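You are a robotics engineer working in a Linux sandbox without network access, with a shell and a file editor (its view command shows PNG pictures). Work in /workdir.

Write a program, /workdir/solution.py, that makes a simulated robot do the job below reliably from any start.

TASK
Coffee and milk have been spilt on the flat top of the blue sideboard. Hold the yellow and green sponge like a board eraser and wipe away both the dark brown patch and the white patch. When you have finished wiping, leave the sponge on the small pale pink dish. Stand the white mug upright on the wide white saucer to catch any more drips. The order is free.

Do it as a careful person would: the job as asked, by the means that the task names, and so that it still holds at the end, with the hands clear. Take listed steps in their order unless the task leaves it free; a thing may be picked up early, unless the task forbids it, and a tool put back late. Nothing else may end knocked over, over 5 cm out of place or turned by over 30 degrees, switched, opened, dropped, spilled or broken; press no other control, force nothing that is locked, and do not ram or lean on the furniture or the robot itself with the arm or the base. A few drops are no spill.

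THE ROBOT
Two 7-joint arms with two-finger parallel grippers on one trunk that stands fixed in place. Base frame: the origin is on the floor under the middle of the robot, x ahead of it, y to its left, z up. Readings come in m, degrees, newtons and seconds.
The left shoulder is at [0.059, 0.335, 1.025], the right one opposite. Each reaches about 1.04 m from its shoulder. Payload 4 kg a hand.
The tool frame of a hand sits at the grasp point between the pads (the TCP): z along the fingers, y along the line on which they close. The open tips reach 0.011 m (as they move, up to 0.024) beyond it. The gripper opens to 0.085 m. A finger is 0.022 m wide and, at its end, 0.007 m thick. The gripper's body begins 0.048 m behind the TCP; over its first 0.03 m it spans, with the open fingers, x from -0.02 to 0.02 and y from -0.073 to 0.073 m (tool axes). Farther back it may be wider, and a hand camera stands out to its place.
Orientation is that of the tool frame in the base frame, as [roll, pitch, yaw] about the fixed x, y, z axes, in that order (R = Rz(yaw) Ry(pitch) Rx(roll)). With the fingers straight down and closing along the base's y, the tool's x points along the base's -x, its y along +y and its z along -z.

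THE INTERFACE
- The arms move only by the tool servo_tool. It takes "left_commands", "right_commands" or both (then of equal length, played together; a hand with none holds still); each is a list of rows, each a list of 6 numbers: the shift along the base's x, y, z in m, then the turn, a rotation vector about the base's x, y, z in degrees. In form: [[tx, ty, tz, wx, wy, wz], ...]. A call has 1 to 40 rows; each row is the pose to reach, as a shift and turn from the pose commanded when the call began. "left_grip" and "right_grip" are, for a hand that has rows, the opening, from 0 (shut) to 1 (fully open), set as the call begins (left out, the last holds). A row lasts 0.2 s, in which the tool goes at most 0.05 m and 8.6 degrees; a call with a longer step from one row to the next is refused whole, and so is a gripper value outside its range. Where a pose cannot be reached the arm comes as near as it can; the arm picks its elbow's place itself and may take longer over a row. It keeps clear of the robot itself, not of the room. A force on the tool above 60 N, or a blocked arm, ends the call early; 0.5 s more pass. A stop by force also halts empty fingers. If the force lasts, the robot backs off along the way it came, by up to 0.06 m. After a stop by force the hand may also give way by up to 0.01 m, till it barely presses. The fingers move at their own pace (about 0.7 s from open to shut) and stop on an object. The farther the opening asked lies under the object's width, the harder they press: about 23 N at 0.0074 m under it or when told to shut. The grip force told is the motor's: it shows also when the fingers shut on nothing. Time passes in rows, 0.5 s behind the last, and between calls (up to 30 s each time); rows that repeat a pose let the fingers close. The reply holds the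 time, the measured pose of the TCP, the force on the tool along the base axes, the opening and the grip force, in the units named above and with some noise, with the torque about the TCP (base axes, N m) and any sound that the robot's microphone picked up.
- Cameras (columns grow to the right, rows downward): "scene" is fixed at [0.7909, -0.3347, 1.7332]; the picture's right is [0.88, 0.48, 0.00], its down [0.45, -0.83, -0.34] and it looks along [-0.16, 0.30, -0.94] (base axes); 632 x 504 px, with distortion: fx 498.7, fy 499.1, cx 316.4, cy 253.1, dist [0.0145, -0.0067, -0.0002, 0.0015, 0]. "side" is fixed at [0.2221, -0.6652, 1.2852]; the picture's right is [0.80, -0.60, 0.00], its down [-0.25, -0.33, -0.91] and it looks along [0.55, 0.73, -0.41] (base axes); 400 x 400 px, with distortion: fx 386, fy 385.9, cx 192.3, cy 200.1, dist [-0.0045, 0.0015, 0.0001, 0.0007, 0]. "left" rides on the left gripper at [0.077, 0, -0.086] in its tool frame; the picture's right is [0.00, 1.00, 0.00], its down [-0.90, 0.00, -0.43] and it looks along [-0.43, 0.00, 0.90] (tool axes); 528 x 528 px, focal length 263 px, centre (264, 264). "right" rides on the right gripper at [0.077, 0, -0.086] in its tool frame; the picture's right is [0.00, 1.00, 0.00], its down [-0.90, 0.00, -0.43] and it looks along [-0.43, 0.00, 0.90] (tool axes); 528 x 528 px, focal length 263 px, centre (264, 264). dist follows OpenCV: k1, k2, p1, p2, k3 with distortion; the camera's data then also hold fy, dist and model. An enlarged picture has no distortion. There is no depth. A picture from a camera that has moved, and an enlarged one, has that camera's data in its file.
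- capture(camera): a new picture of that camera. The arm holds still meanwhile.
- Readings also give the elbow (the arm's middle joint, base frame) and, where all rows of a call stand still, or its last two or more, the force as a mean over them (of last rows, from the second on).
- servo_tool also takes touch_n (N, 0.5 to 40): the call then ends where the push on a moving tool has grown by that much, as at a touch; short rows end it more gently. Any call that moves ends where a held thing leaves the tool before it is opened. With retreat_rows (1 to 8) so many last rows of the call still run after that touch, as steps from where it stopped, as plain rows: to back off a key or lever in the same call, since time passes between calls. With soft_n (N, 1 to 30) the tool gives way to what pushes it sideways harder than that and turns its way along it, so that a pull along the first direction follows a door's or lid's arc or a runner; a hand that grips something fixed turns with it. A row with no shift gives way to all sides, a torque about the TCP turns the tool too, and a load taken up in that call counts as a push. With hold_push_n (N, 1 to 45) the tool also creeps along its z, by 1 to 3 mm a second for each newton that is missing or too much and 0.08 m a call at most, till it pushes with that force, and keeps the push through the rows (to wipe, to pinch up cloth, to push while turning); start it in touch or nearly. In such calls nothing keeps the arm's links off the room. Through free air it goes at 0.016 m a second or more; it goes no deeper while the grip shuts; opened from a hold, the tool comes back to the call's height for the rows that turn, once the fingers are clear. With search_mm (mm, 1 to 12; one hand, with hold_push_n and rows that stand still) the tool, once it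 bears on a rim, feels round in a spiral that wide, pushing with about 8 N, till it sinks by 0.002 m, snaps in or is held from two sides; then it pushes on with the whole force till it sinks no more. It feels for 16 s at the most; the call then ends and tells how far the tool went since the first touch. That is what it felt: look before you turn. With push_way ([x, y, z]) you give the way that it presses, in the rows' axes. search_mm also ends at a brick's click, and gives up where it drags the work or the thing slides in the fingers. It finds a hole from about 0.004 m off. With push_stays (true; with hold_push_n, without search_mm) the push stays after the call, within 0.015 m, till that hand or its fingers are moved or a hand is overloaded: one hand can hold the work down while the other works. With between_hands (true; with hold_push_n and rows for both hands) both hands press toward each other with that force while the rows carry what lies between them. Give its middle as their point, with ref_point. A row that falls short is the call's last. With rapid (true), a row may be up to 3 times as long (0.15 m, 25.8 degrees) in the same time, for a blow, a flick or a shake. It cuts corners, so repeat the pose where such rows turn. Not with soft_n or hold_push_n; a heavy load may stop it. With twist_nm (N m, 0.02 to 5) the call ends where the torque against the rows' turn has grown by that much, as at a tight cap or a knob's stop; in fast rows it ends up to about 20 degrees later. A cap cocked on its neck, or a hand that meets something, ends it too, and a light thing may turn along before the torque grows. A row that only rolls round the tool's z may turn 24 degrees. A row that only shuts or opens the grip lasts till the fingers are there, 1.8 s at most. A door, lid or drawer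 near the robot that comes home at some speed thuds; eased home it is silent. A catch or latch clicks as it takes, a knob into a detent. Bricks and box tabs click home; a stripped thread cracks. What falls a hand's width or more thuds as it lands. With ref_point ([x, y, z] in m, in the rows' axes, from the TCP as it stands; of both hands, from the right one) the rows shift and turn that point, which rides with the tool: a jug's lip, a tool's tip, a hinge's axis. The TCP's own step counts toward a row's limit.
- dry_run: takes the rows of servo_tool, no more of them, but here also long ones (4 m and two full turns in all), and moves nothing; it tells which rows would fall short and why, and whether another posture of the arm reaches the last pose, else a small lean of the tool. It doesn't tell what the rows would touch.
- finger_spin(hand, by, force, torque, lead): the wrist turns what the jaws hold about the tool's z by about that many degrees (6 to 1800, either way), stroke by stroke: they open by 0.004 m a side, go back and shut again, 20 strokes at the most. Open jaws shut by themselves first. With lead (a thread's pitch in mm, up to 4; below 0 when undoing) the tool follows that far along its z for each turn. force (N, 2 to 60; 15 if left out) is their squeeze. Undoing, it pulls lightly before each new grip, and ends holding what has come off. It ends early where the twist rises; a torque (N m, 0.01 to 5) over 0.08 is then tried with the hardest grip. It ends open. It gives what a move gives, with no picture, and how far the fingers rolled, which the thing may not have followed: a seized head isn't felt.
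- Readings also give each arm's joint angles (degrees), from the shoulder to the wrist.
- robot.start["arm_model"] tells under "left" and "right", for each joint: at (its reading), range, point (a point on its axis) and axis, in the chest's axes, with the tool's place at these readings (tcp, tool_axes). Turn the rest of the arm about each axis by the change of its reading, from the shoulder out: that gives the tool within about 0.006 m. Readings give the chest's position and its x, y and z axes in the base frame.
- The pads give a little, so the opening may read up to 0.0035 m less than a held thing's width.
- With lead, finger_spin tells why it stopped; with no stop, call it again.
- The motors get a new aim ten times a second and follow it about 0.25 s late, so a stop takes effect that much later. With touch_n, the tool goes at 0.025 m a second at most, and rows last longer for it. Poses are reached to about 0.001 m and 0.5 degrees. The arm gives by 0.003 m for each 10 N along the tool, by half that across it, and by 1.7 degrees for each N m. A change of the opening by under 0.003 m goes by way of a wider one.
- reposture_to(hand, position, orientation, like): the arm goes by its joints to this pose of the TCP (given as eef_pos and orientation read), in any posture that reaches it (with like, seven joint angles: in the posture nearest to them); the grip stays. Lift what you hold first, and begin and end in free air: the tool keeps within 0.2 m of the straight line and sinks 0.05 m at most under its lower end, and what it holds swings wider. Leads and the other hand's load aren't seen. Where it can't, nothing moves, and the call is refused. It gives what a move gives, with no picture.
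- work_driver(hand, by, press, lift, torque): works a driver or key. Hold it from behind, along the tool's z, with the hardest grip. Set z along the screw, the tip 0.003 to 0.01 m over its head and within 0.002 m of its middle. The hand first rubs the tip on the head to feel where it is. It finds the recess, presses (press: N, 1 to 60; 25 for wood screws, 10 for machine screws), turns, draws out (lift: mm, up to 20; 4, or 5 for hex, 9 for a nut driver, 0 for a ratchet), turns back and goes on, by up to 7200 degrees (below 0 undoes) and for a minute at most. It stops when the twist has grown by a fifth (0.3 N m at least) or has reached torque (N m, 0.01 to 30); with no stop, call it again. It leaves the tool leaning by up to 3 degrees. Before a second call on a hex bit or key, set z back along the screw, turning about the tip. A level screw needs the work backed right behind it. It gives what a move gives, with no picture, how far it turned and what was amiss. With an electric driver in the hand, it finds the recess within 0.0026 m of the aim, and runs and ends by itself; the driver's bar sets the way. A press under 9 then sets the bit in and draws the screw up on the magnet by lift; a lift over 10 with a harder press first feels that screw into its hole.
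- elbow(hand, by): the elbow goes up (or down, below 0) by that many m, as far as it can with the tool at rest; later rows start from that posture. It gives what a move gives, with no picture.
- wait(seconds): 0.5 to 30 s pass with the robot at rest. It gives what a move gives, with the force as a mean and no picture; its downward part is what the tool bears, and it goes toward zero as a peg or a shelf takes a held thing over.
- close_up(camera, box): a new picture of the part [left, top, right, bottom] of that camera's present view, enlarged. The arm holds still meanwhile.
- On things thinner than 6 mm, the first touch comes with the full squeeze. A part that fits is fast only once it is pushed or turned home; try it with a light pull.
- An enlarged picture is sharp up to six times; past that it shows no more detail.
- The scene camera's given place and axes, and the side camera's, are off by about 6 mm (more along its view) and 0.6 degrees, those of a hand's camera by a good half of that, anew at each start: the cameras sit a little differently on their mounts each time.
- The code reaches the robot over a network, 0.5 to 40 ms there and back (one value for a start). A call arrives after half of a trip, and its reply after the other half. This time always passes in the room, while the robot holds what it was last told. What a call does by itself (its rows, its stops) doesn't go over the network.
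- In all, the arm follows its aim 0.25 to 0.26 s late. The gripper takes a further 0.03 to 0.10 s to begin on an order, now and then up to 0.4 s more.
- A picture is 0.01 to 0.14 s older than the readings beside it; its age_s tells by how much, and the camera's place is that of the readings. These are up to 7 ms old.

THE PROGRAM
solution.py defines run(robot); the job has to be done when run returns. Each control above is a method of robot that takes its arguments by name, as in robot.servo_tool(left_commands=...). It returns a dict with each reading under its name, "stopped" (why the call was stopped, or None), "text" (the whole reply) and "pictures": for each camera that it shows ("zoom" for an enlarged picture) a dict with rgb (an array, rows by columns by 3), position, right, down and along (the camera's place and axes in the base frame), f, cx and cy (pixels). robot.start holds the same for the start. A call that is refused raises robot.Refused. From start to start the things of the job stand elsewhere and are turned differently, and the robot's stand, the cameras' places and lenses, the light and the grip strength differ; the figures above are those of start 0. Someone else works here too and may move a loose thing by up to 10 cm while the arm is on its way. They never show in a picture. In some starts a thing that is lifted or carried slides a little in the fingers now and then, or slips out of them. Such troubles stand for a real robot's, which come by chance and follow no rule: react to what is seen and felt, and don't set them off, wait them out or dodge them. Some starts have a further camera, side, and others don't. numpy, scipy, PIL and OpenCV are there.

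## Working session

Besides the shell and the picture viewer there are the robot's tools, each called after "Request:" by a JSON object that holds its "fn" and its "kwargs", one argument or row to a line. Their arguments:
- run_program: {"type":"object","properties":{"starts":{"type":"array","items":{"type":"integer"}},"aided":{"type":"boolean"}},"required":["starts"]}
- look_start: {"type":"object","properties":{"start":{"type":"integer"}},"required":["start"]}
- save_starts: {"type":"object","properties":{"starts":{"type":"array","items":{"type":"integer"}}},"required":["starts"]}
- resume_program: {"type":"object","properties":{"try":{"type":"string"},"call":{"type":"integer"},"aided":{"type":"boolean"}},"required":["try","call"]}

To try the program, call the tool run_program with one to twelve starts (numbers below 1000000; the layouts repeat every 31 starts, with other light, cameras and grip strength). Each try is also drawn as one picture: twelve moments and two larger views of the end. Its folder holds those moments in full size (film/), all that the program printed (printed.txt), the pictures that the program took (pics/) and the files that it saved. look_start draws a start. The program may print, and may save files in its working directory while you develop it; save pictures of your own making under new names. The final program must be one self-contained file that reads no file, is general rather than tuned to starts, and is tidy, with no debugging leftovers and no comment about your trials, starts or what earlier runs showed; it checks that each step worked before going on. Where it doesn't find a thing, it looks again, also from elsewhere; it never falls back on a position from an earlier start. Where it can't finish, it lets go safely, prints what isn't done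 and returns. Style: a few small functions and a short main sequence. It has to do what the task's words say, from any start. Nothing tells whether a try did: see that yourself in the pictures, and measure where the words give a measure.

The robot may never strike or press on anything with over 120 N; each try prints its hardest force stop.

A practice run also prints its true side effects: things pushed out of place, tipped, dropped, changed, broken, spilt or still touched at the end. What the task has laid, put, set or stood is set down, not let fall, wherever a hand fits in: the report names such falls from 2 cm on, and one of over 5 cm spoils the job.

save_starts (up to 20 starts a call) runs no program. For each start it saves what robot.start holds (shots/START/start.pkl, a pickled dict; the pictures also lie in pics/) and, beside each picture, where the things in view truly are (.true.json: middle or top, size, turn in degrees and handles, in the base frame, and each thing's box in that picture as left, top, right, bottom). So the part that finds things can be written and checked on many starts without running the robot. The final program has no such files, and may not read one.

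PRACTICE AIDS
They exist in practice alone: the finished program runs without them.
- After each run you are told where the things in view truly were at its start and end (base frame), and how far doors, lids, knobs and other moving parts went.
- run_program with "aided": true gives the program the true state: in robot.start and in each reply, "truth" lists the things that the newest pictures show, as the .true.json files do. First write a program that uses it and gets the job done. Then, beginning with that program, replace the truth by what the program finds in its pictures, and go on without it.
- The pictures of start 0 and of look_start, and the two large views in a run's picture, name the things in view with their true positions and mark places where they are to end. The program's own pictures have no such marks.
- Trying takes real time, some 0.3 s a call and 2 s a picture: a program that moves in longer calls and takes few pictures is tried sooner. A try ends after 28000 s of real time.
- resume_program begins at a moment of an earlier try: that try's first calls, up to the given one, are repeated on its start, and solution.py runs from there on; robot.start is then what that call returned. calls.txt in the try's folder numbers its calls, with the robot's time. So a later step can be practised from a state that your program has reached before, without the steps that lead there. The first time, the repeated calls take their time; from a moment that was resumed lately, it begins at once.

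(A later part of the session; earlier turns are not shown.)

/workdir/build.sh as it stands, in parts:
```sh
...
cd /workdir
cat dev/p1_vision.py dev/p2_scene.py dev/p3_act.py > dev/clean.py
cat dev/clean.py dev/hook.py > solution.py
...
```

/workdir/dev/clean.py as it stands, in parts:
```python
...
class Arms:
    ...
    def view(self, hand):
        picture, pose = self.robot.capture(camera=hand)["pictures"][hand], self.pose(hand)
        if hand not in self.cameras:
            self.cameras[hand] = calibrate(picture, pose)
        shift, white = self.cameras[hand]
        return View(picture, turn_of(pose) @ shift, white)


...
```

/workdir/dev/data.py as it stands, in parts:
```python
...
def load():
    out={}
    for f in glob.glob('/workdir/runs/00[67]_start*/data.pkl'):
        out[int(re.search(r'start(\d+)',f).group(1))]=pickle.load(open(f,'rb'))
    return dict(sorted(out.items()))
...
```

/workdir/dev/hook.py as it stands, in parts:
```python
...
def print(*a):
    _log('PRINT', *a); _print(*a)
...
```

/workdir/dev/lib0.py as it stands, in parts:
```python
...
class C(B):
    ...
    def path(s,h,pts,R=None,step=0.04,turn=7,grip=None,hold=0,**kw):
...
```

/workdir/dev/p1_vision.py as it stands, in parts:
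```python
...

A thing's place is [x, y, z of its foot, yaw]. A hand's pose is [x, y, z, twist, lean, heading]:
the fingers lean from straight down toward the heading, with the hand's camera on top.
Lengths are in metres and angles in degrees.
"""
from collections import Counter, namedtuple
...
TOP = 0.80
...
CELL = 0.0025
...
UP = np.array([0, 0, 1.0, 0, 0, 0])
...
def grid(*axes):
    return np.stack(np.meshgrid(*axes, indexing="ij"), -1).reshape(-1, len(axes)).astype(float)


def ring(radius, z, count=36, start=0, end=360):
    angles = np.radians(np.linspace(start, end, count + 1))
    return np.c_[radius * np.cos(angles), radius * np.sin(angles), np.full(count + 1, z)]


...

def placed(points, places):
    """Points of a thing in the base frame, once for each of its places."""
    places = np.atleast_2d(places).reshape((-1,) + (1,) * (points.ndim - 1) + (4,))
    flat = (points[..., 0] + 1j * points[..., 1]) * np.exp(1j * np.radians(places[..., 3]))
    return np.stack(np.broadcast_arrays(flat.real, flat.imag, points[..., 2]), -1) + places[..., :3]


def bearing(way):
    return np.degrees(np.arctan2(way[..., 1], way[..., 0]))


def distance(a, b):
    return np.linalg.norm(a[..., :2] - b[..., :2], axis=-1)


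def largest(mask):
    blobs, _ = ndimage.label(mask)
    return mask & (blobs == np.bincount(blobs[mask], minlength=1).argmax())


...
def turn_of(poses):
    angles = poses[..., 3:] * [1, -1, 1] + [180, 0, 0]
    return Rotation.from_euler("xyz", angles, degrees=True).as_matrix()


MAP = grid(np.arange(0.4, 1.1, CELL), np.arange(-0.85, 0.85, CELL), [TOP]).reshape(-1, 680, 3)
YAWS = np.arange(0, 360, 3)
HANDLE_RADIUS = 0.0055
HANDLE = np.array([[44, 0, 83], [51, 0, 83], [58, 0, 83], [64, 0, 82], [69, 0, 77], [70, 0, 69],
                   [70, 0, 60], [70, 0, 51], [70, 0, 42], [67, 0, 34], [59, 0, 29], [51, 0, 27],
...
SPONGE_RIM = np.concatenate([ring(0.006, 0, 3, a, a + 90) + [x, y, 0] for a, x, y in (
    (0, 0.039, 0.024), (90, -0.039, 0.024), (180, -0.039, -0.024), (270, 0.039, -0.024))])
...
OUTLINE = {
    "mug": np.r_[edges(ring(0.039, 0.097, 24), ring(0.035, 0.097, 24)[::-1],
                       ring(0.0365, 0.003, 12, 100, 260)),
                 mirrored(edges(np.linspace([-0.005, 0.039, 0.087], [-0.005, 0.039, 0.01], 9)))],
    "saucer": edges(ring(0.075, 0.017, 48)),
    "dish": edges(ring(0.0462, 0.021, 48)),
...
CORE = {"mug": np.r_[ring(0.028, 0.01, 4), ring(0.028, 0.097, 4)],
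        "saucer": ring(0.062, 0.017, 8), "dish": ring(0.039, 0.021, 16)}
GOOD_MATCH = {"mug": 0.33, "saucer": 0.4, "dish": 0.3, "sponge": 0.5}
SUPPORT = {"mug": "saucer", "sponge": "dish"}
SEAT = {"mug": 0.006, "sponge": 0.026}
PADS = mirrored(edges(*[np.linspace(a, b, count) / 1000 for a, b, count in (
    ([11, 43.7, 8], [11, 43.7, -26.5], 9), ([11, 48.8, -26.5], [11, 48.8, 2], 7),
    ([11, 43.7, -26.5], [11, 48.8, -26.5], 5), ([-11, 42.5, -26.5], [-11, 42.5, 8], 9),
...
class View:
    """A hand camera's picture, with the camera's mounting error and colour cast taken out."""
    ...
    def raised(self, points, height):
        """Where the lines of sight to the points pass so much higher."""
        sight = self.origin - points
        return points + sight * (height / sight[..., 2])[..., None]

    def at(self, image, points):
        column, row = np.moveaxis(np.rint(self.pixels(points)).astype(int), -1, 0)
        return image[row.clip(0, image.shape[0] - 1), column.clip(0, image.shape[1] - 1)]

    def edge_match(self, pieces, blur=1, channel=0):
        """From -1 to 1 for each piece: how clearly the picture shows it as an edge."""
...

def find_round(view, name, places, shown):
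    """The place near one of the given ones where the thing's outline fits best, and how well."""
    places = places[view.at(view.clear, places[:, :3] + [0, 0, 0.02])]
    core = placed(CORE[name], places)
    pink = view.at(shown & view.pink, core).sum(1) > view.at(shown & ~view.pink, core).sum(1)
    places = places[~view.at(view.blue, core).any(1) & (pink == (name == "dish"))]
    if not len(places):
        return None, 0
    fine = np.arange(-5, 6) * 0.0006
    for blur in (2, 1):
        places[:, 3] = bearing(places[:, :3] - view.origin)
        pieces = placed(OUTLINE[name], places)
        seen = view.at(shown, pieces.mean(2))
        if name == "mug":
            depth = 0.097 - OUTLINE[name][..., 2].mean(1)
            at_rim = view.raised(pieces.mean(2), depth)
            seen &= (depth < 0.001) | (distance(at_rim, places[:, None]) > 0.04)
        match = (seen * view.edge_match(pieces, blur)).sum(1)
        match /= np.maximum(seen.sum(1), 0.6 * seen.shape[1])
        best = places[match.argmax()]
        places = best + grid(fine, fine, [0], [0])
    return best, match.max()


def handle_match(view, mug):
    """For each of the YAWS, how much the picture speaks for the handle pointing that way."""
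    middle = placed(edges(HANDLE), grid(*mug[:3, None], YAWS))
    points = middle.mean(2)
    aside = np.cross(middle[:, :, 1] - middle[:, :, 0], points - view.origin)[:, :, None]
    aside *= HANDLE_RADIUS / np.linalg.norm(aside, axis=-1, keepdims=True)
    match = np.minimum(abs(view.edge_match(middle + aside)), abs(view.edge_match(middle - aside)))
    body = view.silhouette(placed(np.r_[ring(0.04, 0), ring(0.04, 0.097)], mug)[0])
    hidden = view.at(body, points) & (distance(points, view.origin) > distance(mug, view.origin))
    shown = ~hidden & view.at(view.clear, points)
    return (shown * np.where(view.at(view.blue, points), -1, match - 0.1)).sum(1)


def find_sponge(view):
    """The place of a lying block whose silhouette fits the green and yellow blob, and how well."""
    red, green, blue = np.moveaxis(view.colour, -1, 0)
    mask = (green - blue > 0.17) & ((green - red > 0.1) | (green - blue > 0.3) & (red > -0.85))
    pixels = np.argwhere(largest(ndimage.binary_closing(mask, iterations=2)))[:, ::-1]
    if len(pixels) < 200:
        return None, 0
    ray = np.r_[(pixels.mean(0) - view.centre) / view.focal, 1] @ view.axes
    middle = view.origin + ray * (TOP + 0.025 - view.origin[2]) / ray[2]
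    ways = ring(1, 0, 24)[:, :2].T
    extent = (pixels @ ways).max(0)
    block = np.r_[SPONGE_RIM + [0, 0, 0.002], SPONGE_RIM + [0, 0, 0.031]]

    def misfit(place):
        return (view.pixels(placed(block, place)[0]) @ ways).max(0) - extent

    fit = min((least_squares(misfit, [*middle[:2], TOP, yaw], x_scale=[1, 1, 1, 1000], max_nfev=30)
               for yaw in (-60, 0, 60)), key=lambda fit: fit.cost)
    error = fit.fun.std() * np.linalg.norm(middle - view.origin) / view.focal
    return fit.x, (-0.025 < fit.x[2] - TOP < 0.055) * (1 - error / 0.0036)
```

```bash
cd /workdir && for s in 95 103; do echo == $s; sed -n '/PRINT drop mug/,$p' runs/013_start$s/log.txt | grep -E "view|^       (mug|saucer)|PRINT|^< plan_grasp" | cut -c1-100 | head -44; done; for s in 96 97 100; do echo == $s; sed -n '/PRINT drop sponge/,$p' runs/013_start$s/log.txt | grep -E "view|^       (sponge|dish)|PRINT|^< plan_grasp" | cut -c1-90 | head -13; done
```

```text
== 95
PRINT drop mug at 0.029 lift 0.045
PRINT Setback: the mug is not in the fingers
    view 4 onge[0.654,-0.171,0.816] dish[0.658,-0.302,0.814,31.0,0]  mug[0.84,0.079,0.856,-72.0,10] 
    view 5 onge[0.654,-0.171,0.816] dish[0.658,-0.302,0.814,31.0,0]  mug[0.84,0.079,0.856,-72.0,10] 
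       saucer [  0.831   0.072   0.8   -34.889] 0.63
       saucer [ 0.833  0.077  0.8   53.992] 0.67
       mug [  0.836   0.09    0.806 -31.061] 0.31
       mug [ 0.844  0.109  0.8   55.384] 0.24
    view 6 onge[0.654,-0.171,0.816] dish[0.658,-0.302,0.814,31.0,0]  mug[0.84,0.079,0.856,-72.0,10] 
    view 7 onge[0.654,-0.171,0.816] dish[0.658,-0.302,0.814,31.0,0]  mug[0.84,0.079,0.856,-72.0,10] 
       saucer [  0.831   0.072   0.8   -54.096] 0.65
       saucer [ 0.834  0.079  0.8   64.997] 0.87
       mug [  0.835   0.09    0.806 -51.622] 0.30
       mug [ 0.82   0.048  0.806 65.   ] 0.18
    view 8 onge[0.654,-0.171,0.816] dish[0.658,-0.302,0.814,31.0,0]  mug[0.84,0.079,0.856,-72.0,10] 
    view 9 onge[0.654,-0.171,0.816] dish[0.658,-0.302,0.814,31.0,0]  mug[0.84,0.079,0.856,-72.0,10] 
       saucer [  0.831   0.072   0.8   -16.712] 0.59
       saucer [ 0.832  0.076  0.8   45.779] 0.65
       mug [  0.836   0.09    0.806 -11.775] 0.31
       mug [ 0.834  0.09   0.806 47.376] 0.29
    view 10 onge[0.654,-0.171,0.816] dish[0.658,-0.302,0.814,31.0,0]  mug[0.84,0.079,0.856,-72.0,10]
    view 11 onge[0.654,-0.171,0.816] dish[0.658,-0.302,0.814,31.0,0]  mug[0.84,0.079,0.856,-72.0,10]
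       saucer [  0.831   0.072   0.8   -36.002] 0.64
       saucer [ 0.834  0.077  0.8   50.806] 0.72
       mug [  0.837   0.088   0.806 -33.298] 0.27
       mug [ 0.847  0.112  0.8   52.151] 0.26
PRINT Setback: the mug or the saucer is not to be seen
    view 12 onge[0.654,-0.171,0.816] dish[0.658,-0.302,0.814,31.0,0]  mug[0.84,0.079,0.856,-72.0,10]
    view 13 onge[0.654,-0.171,0.816] dish[0.658,-0.302,0.814,31.0,0]  mug[0.84,0.079,0.856,-72.0,10]
       saucer [  0.831   0.073   0.8   -34.946] 0.63
       saucer [ 0.832  0.077  0.8   54.137] 0.66
       mug [  0.834   0.09    0.806 -31.48 ] 0.32
       mug [ 0.841  0.102  0.806 55.209] 0.32
    view 14 onge[0.654,-0.171,0.816] dish[0.658,-0.302,0.814,31.0,0]  mug[0.84,0.079,0.856,-72.0,10]
    view 15 onge[0.654,-0.171,0.816] dish[0.658,-0.302,0.814,31.0,0]  mug[0.84,0.079,0.856,-72.0,10]
       saucer [  0.831   0.072   0.8   -54.176] 0.65
       saucer [ 0.834  0.079  0.8   64.906] 0.88
       mug [  0.836   0.091   0.806 -51.404] 0.28
       mug [ 0.797  0.072  0.806 69.04 ] 0.15
    view 16 onge[0.654,-0.171,0.816] dish[0.658,-0.302,0.814,31.0,0]  mug[0.84,0.079,0.856,-72.0,10]
    view 17 onge[0.654,-0.171,0.816] dish[0.658,-0.302,0.814,31.0,0]  mug[0.84,0.079,0.856,-72.0,10]
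       saucer [  0.831   0.072   0.8   -16.714] 0.59
       saucer [ 0.832  0.076  0.8   45.869] 0.64
       mug [  0.836   0.089   0.806 -11.695] 0.34
== 103
PRINT drop mug at 0.069 lift 0.045
PRINT Setback: the mug is not in the fingers
    view 4 onge[0.615,-0.25,0.816] dish[0.797,-0.273,0.814,131.0,0]  mug[0.855,0.01,0.852,-79.0,5] u
    view 5 onge[0.615,-0.25,0.816] dish[0.797,-0.273,0.814,131.0,0]  mug[0.855,0.01,0.852,-79.0,5] u
       saucer [ 0.752  0.362  0.8   46.423] 0.35
       saucer [ 0.86  -0.027  0.8   38.082] 0.27
       mug [  0.852   0.031   0.8   -39.541] 0.44
       mug [ 0.853  0.033  0.8   46.671] 0.46
    view 6 onge[0.615,-0.25,0.816] dish[0.797,-0.273,0.814,131.0,0]  mug[0.855,0.01,0.852,-79.0,5] u
    view 7 onge[0.615,-0.25,0.816] dish[0.797,-0.273,0.814,131.0,0]  mug[0.855,0.01,0.852,-79.0,5] u
       saucer [ 0.753  0.356  0.8   12.107] 0.27
       saucer [ 0.855 -0.01   0.8   56.227] 0.28
       mug [  0.852   0.029   0.8   -55.719] 0.33
       mug [ 0.855  0.036  0.8   59.629] 0.48
    view 8 onge[0.615,-0.25,0.816] dish[0.797,-0.273,0.814,131.0,0]  mug[0.855,0.01,0.852,-79.0,5] u
    view 9 onge[0.615,-0.25,0.816] dish[0.797,-0.273,0.814,131.0,0]  mug[0.855,0.01,0.852,-79.0,5] u
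       saucer [ 0.756  0.362  0.8   62.122] 0.29
       saucer [ 0.857 -0.028  0.8   24.384] 0.36
       mug [  0.852   0.03    0.8   -25.411] 0.48
       mug [ 0.854  0.032  0.8   36.201] 0.51
    view 10 onge[0.615,-0.25,0.816] dish[0.797,-0.273,0.814,131.0,0]  mug[0.855,0.01,0.852,-79.0,5] 
    view 11 onge[0.615,-0.25,0.816] dish[0.797,-0.273,0.814,131.0,0]  mug[0.855,0.01,0.852,-79.0,5] 
       saucer [ 0.747  0.38   0.8   25.947] 0.32
       saucer [ 0.862 -0.023  0.8   38.52 ] 0.25
       mug [  0.851   0.03    0.8   -39.592] 0.44
       mug [ 0.854  0.034  0.8   44.889] 0.43
PRINT Setback: the mug or the saucer is not to be seen
    view 12 onge[0.615,-0.25,0.816] dish[0.797,-0.273,0.814,131.0,0]  mug[0.855,0.01,0.852,-79.0,5] 
    view 13 onge[0.615,-0.25,0.816] dish[0.797,-0.273,0.814,131.0,0]  mug[0.855,0.01,0.852,-79.0,5] 
       saucer [ 0.751  0.361  0.8   46.474] 0.35
       saucer [ 0.859 -0.028  0.8   38.102] 0.27
       mug [  0.851   0.031   0.8   -39.64 ] 0.45
       mug [ 0.854  0.034  0.8   46.699] 0.46
    view 14 onge[0.615,-0.25,0.816] dish[0.797,-0.273,0.814,131.0,0]  mug[0.855,0.01,0.852,-79.0,5] 
    view 15 onge[0.615,-0.25,0.816] dish[0.797,-0.273,0.814,131.0,0]  mug[0.855,0.01,0.852,-79.0,5] 
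       saucer [ 0.755  0.356  0.8   12.019] 0.28
       saucer [ 0.855 -0.01   0.8   56.274] 0.29
       mug [  0.852   0.028   0.8   -55.965] 0.38
       mug [ 0.855  0.036  0.8   59.647] 0.50
    view 16 onge[0.615,-0.25,0.816] dish[0.797,-0.273,0.814,131.0,0]  mug[0.855,0.01,0.852,-79.0,5] 
    view 17 onge[0.615,-0.25,0.816] dish[0.797,-0.273,0.814,131.0,0]  mug[0.855,0.01,0.852,-79.0,5] 
       saucer [ 0.757  0.362  0.8   62.081] 0.27
       saucer [ 0.856 -0.029  0.8   24.229] 0.35
       mug [  0.852   0.031   0.8   -25.301] 0.49
== 96
PRINT drop sponge at 0.068 lift 0.045
PRINT Setback: the sponge is not in the fingers
    view 15 onge[0.771,-0.179,0.829] dish[0.82,-0.238,0.814,36.0,0]  mug[0.879,-0.065,0.85
    view 16 onge[0.771,-0.179,0.829] dish[0.82,-0.238,0.814,36.0,0]  mug[0.879,-0.065,0.85
       sponge [ 0.776 -0.187  0.806  7.586] 0.18
       sponge [ 0.771 -0.181  0.811 12.757] 0.38
       dish None 0.00
       dish [ 0.815 -0.243  0.8   -7.168] 0.73
    view 17 onge[0.771,-0.179,0.829] dish[0.82,-0.238,0.814,36.0,0]  mug[0.879,-0.065,0.85
    view 18 onge[0.771,-0.179,0.829] dish[0.82,-0.238,0.814,36.0,0]  mug[0.879,-0.065,0.85
       sponge None 0.00
       sponge [ 0.777 -0.177  0.801 10.844] 0.23
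       dish None 0.00
== 97
PRINT drop sponge at 0.052 lift 0.045
PRINT Setback: the sponge is not in the fingers
    view 11 onge[0.761,-0.211,0.831] dish[0.773,-0.274,0.814,172.0,0]  mug[0.836,-0.042,0.
    view 12 onge[0.761,-0.211,0.831] dish[0.773,-0.274,0.814,172.0,0]  mug[0.836,-0.042,0.
       sponge [ 0.78  -0.258  0.754 -2.44 ] -0.00
       sponge [ 0.76  -0.214  0.811  9.332] 0.41
       dish None 0.00
       dish [  0.78   -0.279   0.8   -19.811] 0.73
    view 13 onge[0.761,-0.211,0.831] dish[0.773,-0.274,0.814,172.0,0]  mug[0.836,-0.042,0.
    view 14 onge[0.761,-0.211,0.831] dish[0.773,-0.274,0.814,172.0,0]  mug[0.836,-0.042,0.
       sponge None 0.00
       sponge [ 0.765 -0.211  0.799  6.327] 0.26
       dish None 0.00
== 100
PRINT drop sponge at 0.048 lift 0.045
PRINT Setback: the sponge is not in the fingers
    view 50 onge[0.847,-0.183,0.834] dish[0.887,-0.227,0.814,79.0,0]  mug[0.865,0.151,0.82
    view 51 onge[0.847,-0.183,0.834] dish[0.887,-0.227,0.814,79.0,0]  mug[0.865,0.151,0.82
       sponge [ 0.838 -0.163  0.838 -5.884] -0.39
       sponge [ 0.847 -0.182  0.821  9.219] 0.64
       dish [  0.888  -0.234   0.8   -59.321] 0.26
       dish [ 0.888 -0.234  0.8   -2.84 ] 0.80
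    view 52 onge[0.847,-0.183,0.834] dish[0.887,-0.227,0.814,79.0,0]  mug[0.865,0.151,0.82
    view 53 onge[0.847,-0.183,0.834] dish[0.887,-0.227,0.814,79.0,0]  mug[0.865,0.151,0.82
       sponge None 0.00
       sponge [ 0.847 -0.184  0.823 10.65 ] 0.62
       dish None 0.00
```

```bash
cd /workdir && cp -r dev dev_v1 2>/dev/null; rm -rf dev_v1/*.pkl; python3 - <<'EOF'
def sub(s,a,b):
    assert s.count(a)==1,(s.count(a),a)
    return s.replace(a,b)
p='dev/p1_vision.py'; s=open(p).read()
s=sub(s,'''A thing's place is [x, y, z of its foot, yaw]. A hand's pose is [x, y, z, twist, lean, heading]:
the fingers lean from straight down toward the heading, with the hand's camera on top.
Lengths are in metres and angles in degrees.
''','''A thing's place is [x, y, z of its foot, yaw, tilt about x, tilt about y].
A hand's pose is [x, y, z, twist, lean, heading]: the fingers lean from straight down toward
the heading, with the hand's camera on top. Lengths are in metres and angles in degrees.
''')
s=sub(s,'''def placed(points, places):
    """Points of a thing in the base frame, once for each of its places."""
    places = np.atleast_2d(places).reshape((-1,) + (1,) * (points.ndim - 1) + (4,))
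    flat = (points[..., 0] + 1j * points[..., 1]) * np.exp(1j * np.radians(places[..., 3]))
    return np.stack(np.broadcast_arrays(flat.real, flat.imag, points[..., 2]), -1) + places[..., :3]
''','''def tilt_of(places):
    return Rotation.from_rotvec(places[..., [4, 5, 3]] * [1, 1, 0], degrees=True)


def placed(points, places):
    """Points of a thing in the base frame, once for each of its places."""
    places = np.atleast_2d(places).astype(float)
    turns = tilt_of(places) * Rotation.from_rotvec(places[:, 3:4] * [0, 0, 1], degrees=True)
    moved = points.reshape(-1, 3) @ turns.inv().as_matrix() + places[:, None, :3]
    return moved.reshape(-1, *points.shape)
''')
s=sub(s,'''    return Rotation.from_euler("xyz", angles, degrees=True).as_matrix()
''','''    return Rotation.from_euler("xyz", angles, degrees=True).as_matrix()


def pose_of(position, orientation):
    roll, pitch, yaw = np.transpose(orientation)
    return np.concatenate([position, np.transpose([roll % 360 - 180, -pitch, yaw])], -1)
''')
a=s.index('def find_round'); b=s.index('def handle_match')
s=s[:a]+'''def best_fit(view, name, places, shown, blur):
    """The one of the places where a round thing's outline fits best, and how well."""
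    places[:, 3] = bearing(places[:, :3] - view.origin)
    pieces = placed(OUTLINE[name], places)
    seen = view.at(shown, pieces.mean(2))
    if name == "mug":
        depth = 0.097 - OUTLINE[name][..., 2].mean(1)
        rims = placed(0.097 * UP[None, :3], places)
        seen &= (depth < 0.001) | (distance(view.raised(pieces.mean(2), depth), rims) > 0.04)
    match = (seen * view.edge_match(pieces, blur)).sum(1)
    match /= np.maximum(seen.sum(1), 0.6 * seen.shape[1])
    return places[match.argmax()], match.max()


def find_round(view, name, places, shown, leaning):
    """Search the places for a round thing; a leaning mug is swung about the rim that was found."""
    places = places[view.at(view.clear, places[:, :3] + [0, 0, 0.02])]
    core = places[:, None, :3] + CORE[name]
    pink = view.at(shown & view.pink, core).sum(1) > view.at(shown & ~view.pink, core).sum(1)
    places = places[~view.at(view.blue, core).any(1) & (pink == (name == "dish"))]
    if not len(places):
        return None, 0
    place, _ = best_fit(view, name, places, shown, 2)
    steps = np.arange(-5, 6)
    if leaning:
        swings = grid(steps * 0.002, steps * 0.002, [0], [0], steps * 3, steps * 3)
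        swings[:, :2] -= tilt_of(swings).apply(0.097 * UP[:3])[:, :2]
        place, _ = best_fit(view, name, place + swings, shown, 1)
    return best_fit(view, name, place + grid(steps * 0.0006, steps * 0.0006, *[[0]] * 4), shown, 1)


'''+s[b:]
s=sub(s,"grid(*mug[:3, None], YAWS))","grid(*mug[:3, None], YAWS, *mug[4:, None]))")
a=s.index('def find_sponge')
s=s[:a]+'''def find_sponge(view, leaning):
    """The place of a block whose silhouette fits the green and yellow blob, and how well."""
    red, green, blue = np.moveaxis(view.colour, -1, 0)
    mask = (green - blue > 0.17) & ((green - red > 0.1) | (green - blue > 0.3) & (red > -0.85))
    pixels = np.argwhere(largest(ndimage.binary_closing(mask, iterations=2)))[:, ::-1]
    if len(pixels) < 200:
        return None, 0
    ray = np.r_[(pixels.mean(0) - view.centre) / view.focal, 1] @ view.axes
    middle = view.origin + ray * (TOP + 0.025 - view.origin[2]) / ray[2]
    ways = ring(1, 0, 24)[:, :2].T
    extent = (pixels @ ways).max(0)
    block = np.r_[SPONGE_RIM + [0, 0, 0.002], SPONGE_RIM + [0, 0, 0.031]]
    free = np.array([0.001, 0.001, 0.001, 1, leaning, leaning])

    def misfit(values):
        return (view.pixels(placed(block, values * free)[0]) @ ways).max(0) - extent

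    guesses = grid(*middle[:2, None] * 1000, [TOP * 1000], [-60, 0, 60], *[[-15, 15][:1 + leaning]] * 2)
    fit = min((least_squares(misfit, guess, max_nfev=30) for guess in guesses), key=lambda fit: fit.cost)
    error = fit.fun.std() * np.linalg.norm(middle - view.origin) / view.focal
    place = fit.x * free
    return place, (-0.025 < place[2] - TOP < 0.055) * (1 - error / 0.0036)
'''
s=sub(s,'"saucer": 0.4,','"saucer": 0.45,')
s=sub(s,'''SEAT = {"mug": 0.006, "sponge": 0.026}
''','''SEAT = {"mug": 0.006, "sponge": 0.026}
SLACK = {"mug": 0.008, "sponge": 0.018}
''')
open(p,'w').write(s)
EOF
cat > dev/t_tilt.py <<'EOF'
import sys,glob,time; sys.path.insert(0,'/workdir/dev')
import pickle
exec(open('/workdir/dev/p1_vision.py').read())
np.set_printoptions(precision=3,suppress=True,linewidth=220)
def views(run):
    R=pickle.load(open(f'/workdir/runs/{run}/views.pkl','rb')); return R
for run,ids in (('013_start100',[51,53,58,59]),('013_start93',[55,57,59]),('013_start95',[51,52,53]),('013_start96',[16,18,20,21,22,23]),('013_start97',[12,14,16,17]),('013_start98',[18,19,20])):
    R=views(run)
    for i in ids:
        v=View(R[i]['picture'],R[i]['shift'],R[i]['white']); t=time.time(); a=find_sponge(v,False); b=find_sponge(v,True)
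        if a[0] is None: continue
        mid=placed(np.array([[0,0,.016]]),b[0])[0,0]
        print(run,i,'r%.2f'%np.linalg.norm(v.origin-mid),a[0][:4],'%.2f'%a[1],b[0],'%.2f'%b[1],(mid-R[i]['truth']['sponge']['centre'])*1e3,'%.1fs'%(time.time()-t))
R=views('013_start95')
for i in range(4,20):
    v=View(R[i]['picture'],R[i]['shift'],R[i]['white']); sp=grid(np.arange(.75,.92,CELL),np.arange(0,.17,CELL),[.806],[0],[0],[0]); t=time.time()
    a=find_round(v,'mug',sp,v.clear,False); b=find_round(v,'mug',sp,v.clear,True)
    print(i,a[0][:3],'%.2f'%a[1],b[0],'%.2f'%b[1],placed(np.array([[0,0,.097]]),b[0])[0,0],'%.1fs'%(time.time()-t))
EOF
python3 dev/t_tilt.py
```

```text
013_start100 51 r0.51 [ 0.847 -0.182  0.821  9.219] 0.64 [  0.854  -0.186   0.816   5.823 -14.545 -14.614] 0.84 [ 2.549  1.065 -2.84 ] 0.3s
013_start100 53 r0.47 [   0.847   -0.184    0.823 -169.35 ] 0.62 [  0.853  -0.189   0.821   3.832 -22.825 -20.487] 0.88 [0.779 0.353 0.981] 0.3s
013_start100 58 r0.23 [ 0.846 -0.184  0.824  8.289] 0.57 [  0.852  -0.188   0.824   6.176 -18.255 -18.601] 0.91 [ 0.146 -0.143  4.207] 0.3s
013_start100 59 r0.16 [ 0.849 -0.183  0.82   8.907] 0.33 [  0.852  -0.188   0.824   6.068 -18.689 -18.632] 0.94 [ 0.448 -0.151  4.333] 0.2s
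013_start93 55 r0.49 [ 0.815 -0.257  0.814 13.219] 0.31 [  0.819  -0.267   0.819  12.892 -40.702 -11.577] 0.86 [ 0.57  -0.599 -1.661] 0.3s
013_start93 57 r0.44 [ 0.82  -0.255  0.804  8.715] 0.05 [  0.818  -0.266   0.819  12.339 -39.959  -9.761] 0.84 [ 0.546 -0.039 -1.369] 0.3s
013_start93 59 r0.42 [   0.815   -0.255    0.816 -345.831] 0.39 [  0.806  -0.259   0.833  10.728 -33.547  10.725] 0.76 [-5.908  5.467 13.93 ] 0.2s
013_start95 51 r0.44 [  0.664  -0.228   0.818 -41.944] 0.72 [  0.67   -0.234   0.843 -43.841 -30.003 -35.78 ] 0.84 [-3.562  4.779 23.448] 0.2s
013_start95 53 r0.42 [  0.666  -0.23    0.813 -38.923] 0.59 [  0.665  -0.235   0.816 -43.725 -20.818   2.477] 0.91 [0.461 1.717 0.383] 0.3s
013_start96 16 r0.48 [ 0.771 -0.181  0.811 12.757] 0.38 [  0.773  -0.187   0.813  13.895 -25.964  -2.945] 0.80 [ 0.97  -1.11  -1.172] 0.2s
013_start96 18 r0.45 [ 0.777 -0.177  0.801 10.844] 0.23 [  0.775  -0.189   0.816  13.892 -30.24   -8.325] 0.86 [ 1.638 -1.545  1.029] 0.3s
013_start96 20 r0.41 [ 0.771 -0.179  0.811 17.397] 0.52 [  0.773  -0.188   0.814  14.647 -29.501  -7.873] 0.88 [-0.107 -0.658 -1.7  ] 0.3s
013_start96 21 r0.22 [ 0.772 -0.18   0.815 16.044] 0.66 [  0.774  -0.188   0.82   15.289 -31.881  -8.407] 0.92 [ 0.508 -0.916  4.577] 0.2s
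013_start96 22 r0.16 [ 0.772 -0.18   0.813 13.681] 0.42 [  0.774  -0.188   0.819  15.34  -28.952  -8.182] 0.93 [ 1.236 -1.085  3.566] 0.2s
013_start96 23 r0.63 [ 0.775 -0.187  0.807  8.077] 0.27 [  0.781  -0.197   0.814  16.058 -43.739 -27.775] 0.56 [ 3.613 -7.555 -5.472] 0.2s
013_start97 12 r0.47 [ 0.76  -0.214  0.811  9.332] 0.41 [  0.762  -0.223   0.816   9.337 -37.314  -6.858] 0.93 [-0.97  -2.811 -2.316] 0.3s
013_start97 14 r0.43 [ 0.765 -0.211  0.799  6.327] 0.26 [  0.762  -0.223   0.816   9.284 -36.174  -6.034] 0.91 [-0.146 -2.619 -1.787] 0.4s
013_start97 16 r0.41 [   0.76    -0.212    0.813 -349.623] 0.59 [  0.762  -0.211   0.812  12.703   3.109 -10.065] 0.67 [-1.388 -1.    -2.992] 0.3s
013_start97 17 r0.23 [ 0.76  -0.214  0.815  8.358] 0.55 [  0.761  -0.222   0.82    9.252 -34.396  -5.448] 0.93 [-0.965 -1.651  2.619] 0.3s
013_start98 18 r0.51 [ 0.826 -0.097  0.831  9.786] 0.69 [  0.833  -0.1     0.826   5.612 -17.364 -17.014] 0.83 [ 0.15   1.236 -0.927] 0.3s
013_start98 19 r0.22 [ 0.827 -0.097  0.83   8.689] 0.67 [  0.831  -0.101   0.831   7.408 -10.483 -13.673] 0.93 [-0.842 -0.731  4.387] 0.2s
013_start98 20 r0.16 [ 0.829 -0.096  0.827  8.435] 0.49 [  0.832  -0.1     0.831   7.057 -10.739 -15.026] 0.93 [-0.072 -0.51   4.281] 0.2s
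4 [0.835 0.09  0.806] 0.31 [  0.84    0.102   0.806 -28.19    9.     -3.   ] 0.54 [0.835 0.087 0.902] 1.9s
5 [0.84  0.102 0.806] 0.31 [ 0.843  0.117  0.806 56.093 12.    -3.   ] 0.64 [0.838 0.097 0.901] 0.9s
6 [0.835 0.09  0.806] 0.30 [  0.84    0.101   0.806 -49.599   9.     -3.   ] 0.53 [0.835 0.086 0.902] 1.5s
7 [0.82  0.048 0.806] 0.18 [ 0.79   0.082  0.806 70.514 15.    15.   ] 0.21 [0.815 0.057 0.896] 0.8s
8 [0.835 0.09  0.806] 0.31 [ 0.846  0.108  0.806 -6.548 12.    -6.   ] 0.54 [0.836 0.088 0.9  ] 1.2s
9 [0.834 0.09  0.806] 0.29 [ 0.847  0.116  0.806 48.654 12.    -6.   ] 0.63 [0.837 0.095 0.9  ] 0.9s
10 [0.837 0.088 0.806] 0.27 [  0.841   0.101   0.806 -31.107   9.     -3.   ] 0.53 [0.836 0.086 0.902] 0.9s
11 [0.842 0.104 0.806] 0.27 [ 0.849  0.12   0.806 52.465 12.    -6.   ] 0.58 [0.839 0.099 0.9  ] 0.9s
12 [0.834 0.09  0.806] 0.32 [  0.84    0.103   0.806 -28.356   9.     -3.   ] 0.55 [0.835 0.088 0.902] 0.9s
13 [0.84  0.102 0.806] 0.32 [ 0.844  0.117  0.806 56.093 12.    -3.   ] 0.64 [0.839 0.097 0.901] 0.9s
14 [0.835 0.091 0.806] 0.28 [  0.84    0.101   0.806 -49.474   9.     -3.   ] 0.53 [0.835 0.086 0.902] 0.8s
15 [0.797 0.072 0.806] 0.15 [ 0.8    0.077  0.806 68.826  9.    -9.   ] 0.18 [0.785 0.061 0.901] 1.2s
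16 [0.835 0.089 0.806] 0.34 [ 0.842  0.104  0.806 -7.543  9.    -3.   ] 0.56 [0.836 0.089 0.902] 0.8s
17 [0.834 0.091 0.806] 0.26 [ 0.848  0.117  0.806 48.877 12.    -6.   ] 0.63 [0.838 0.097 0.9  ] 0.8s
18 [0.835 0.091 0.806] 0.30 [  0.841   0.102   0.806 -30.979   9.     -3.   ] 0.53 [0.836 0.087 0.902] 1.4s
19 [0.842 0.104 0.806] 0.27 [ 0.845  0.119  0.806 52.851 12.    -3.   ] 0.61 [0.84  0.099 0.901] 0.9s
```

```bash
cd /workdir && python3 - <<'EOF'
import glob,re
import numpy as np
S={'survey':[], 'c1':[], 'c2':[]}; M={'survey':[], 'c1':[], 'c2':[]}
for r in sorted(glob.glob('runs/01[02]*')):
    L=open(r+'/log.txt').read().split('\n'); cur={'sponge':[],'mug':[]}; mode='survey'
    for l in L:
        if l.startswith('> survey'): mode='survey'
        if l.startswith('> take'): mode='c1'
        if l.startswith('> hover'): mode=None
        m=re.match(r'\s{7}(sponge|mug) (.*) (-?[\d.]+)$',l)
        if m: cur[m[1]].append(float(m[3]))
        m=re.match(r'\s+locate (sponge|mug) (True|False)',l)
        if m and mode:
            if m[2]=='True': (S if m[1]=='sponge' else M)[mode].append(max(cur[m[1]]))
            cur[m[1]]=[]
            if mode=='c1': mode='c2'
for n,D in (('sponge',S),('mug',M)):
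    for k,v in D.items(): print(n,k,np.sort(v)[:12],np.median(v))
EOF
```

```text
sponge survey [0.77 0.81 0.81 0.81 0.82 0.82 0.82 0.83 0.83 0.83 0.84 0.84] 0.87
sponge c1 [0.9  0.91 0.91 0.92 0.92 0.92 0.92 0.93 0.93 0.93 0.93 0.93] 0.93
sponge c2 [0.91 0.92 0.92 0.92 0.93 0.93 0.93 0.93 0.93 0.93 0.93 0.93] 0.93
mug survey [0.42 0.42 0.51 0.51 0.51 0.51 0.51 0.52 0.52 0.52 0.52 0.53] 0.6
mug c1 [0.59 0.62 0.64 0.64 0.65 0.66 0.67 0.67 0.68 0.68 0.68 0.69] 0.69
mug c2 [0.53 0.53 0.54 0.54 0.54 0.56 0.6  0.65 0.65 0.66 0.66 0.67] 0.67
```

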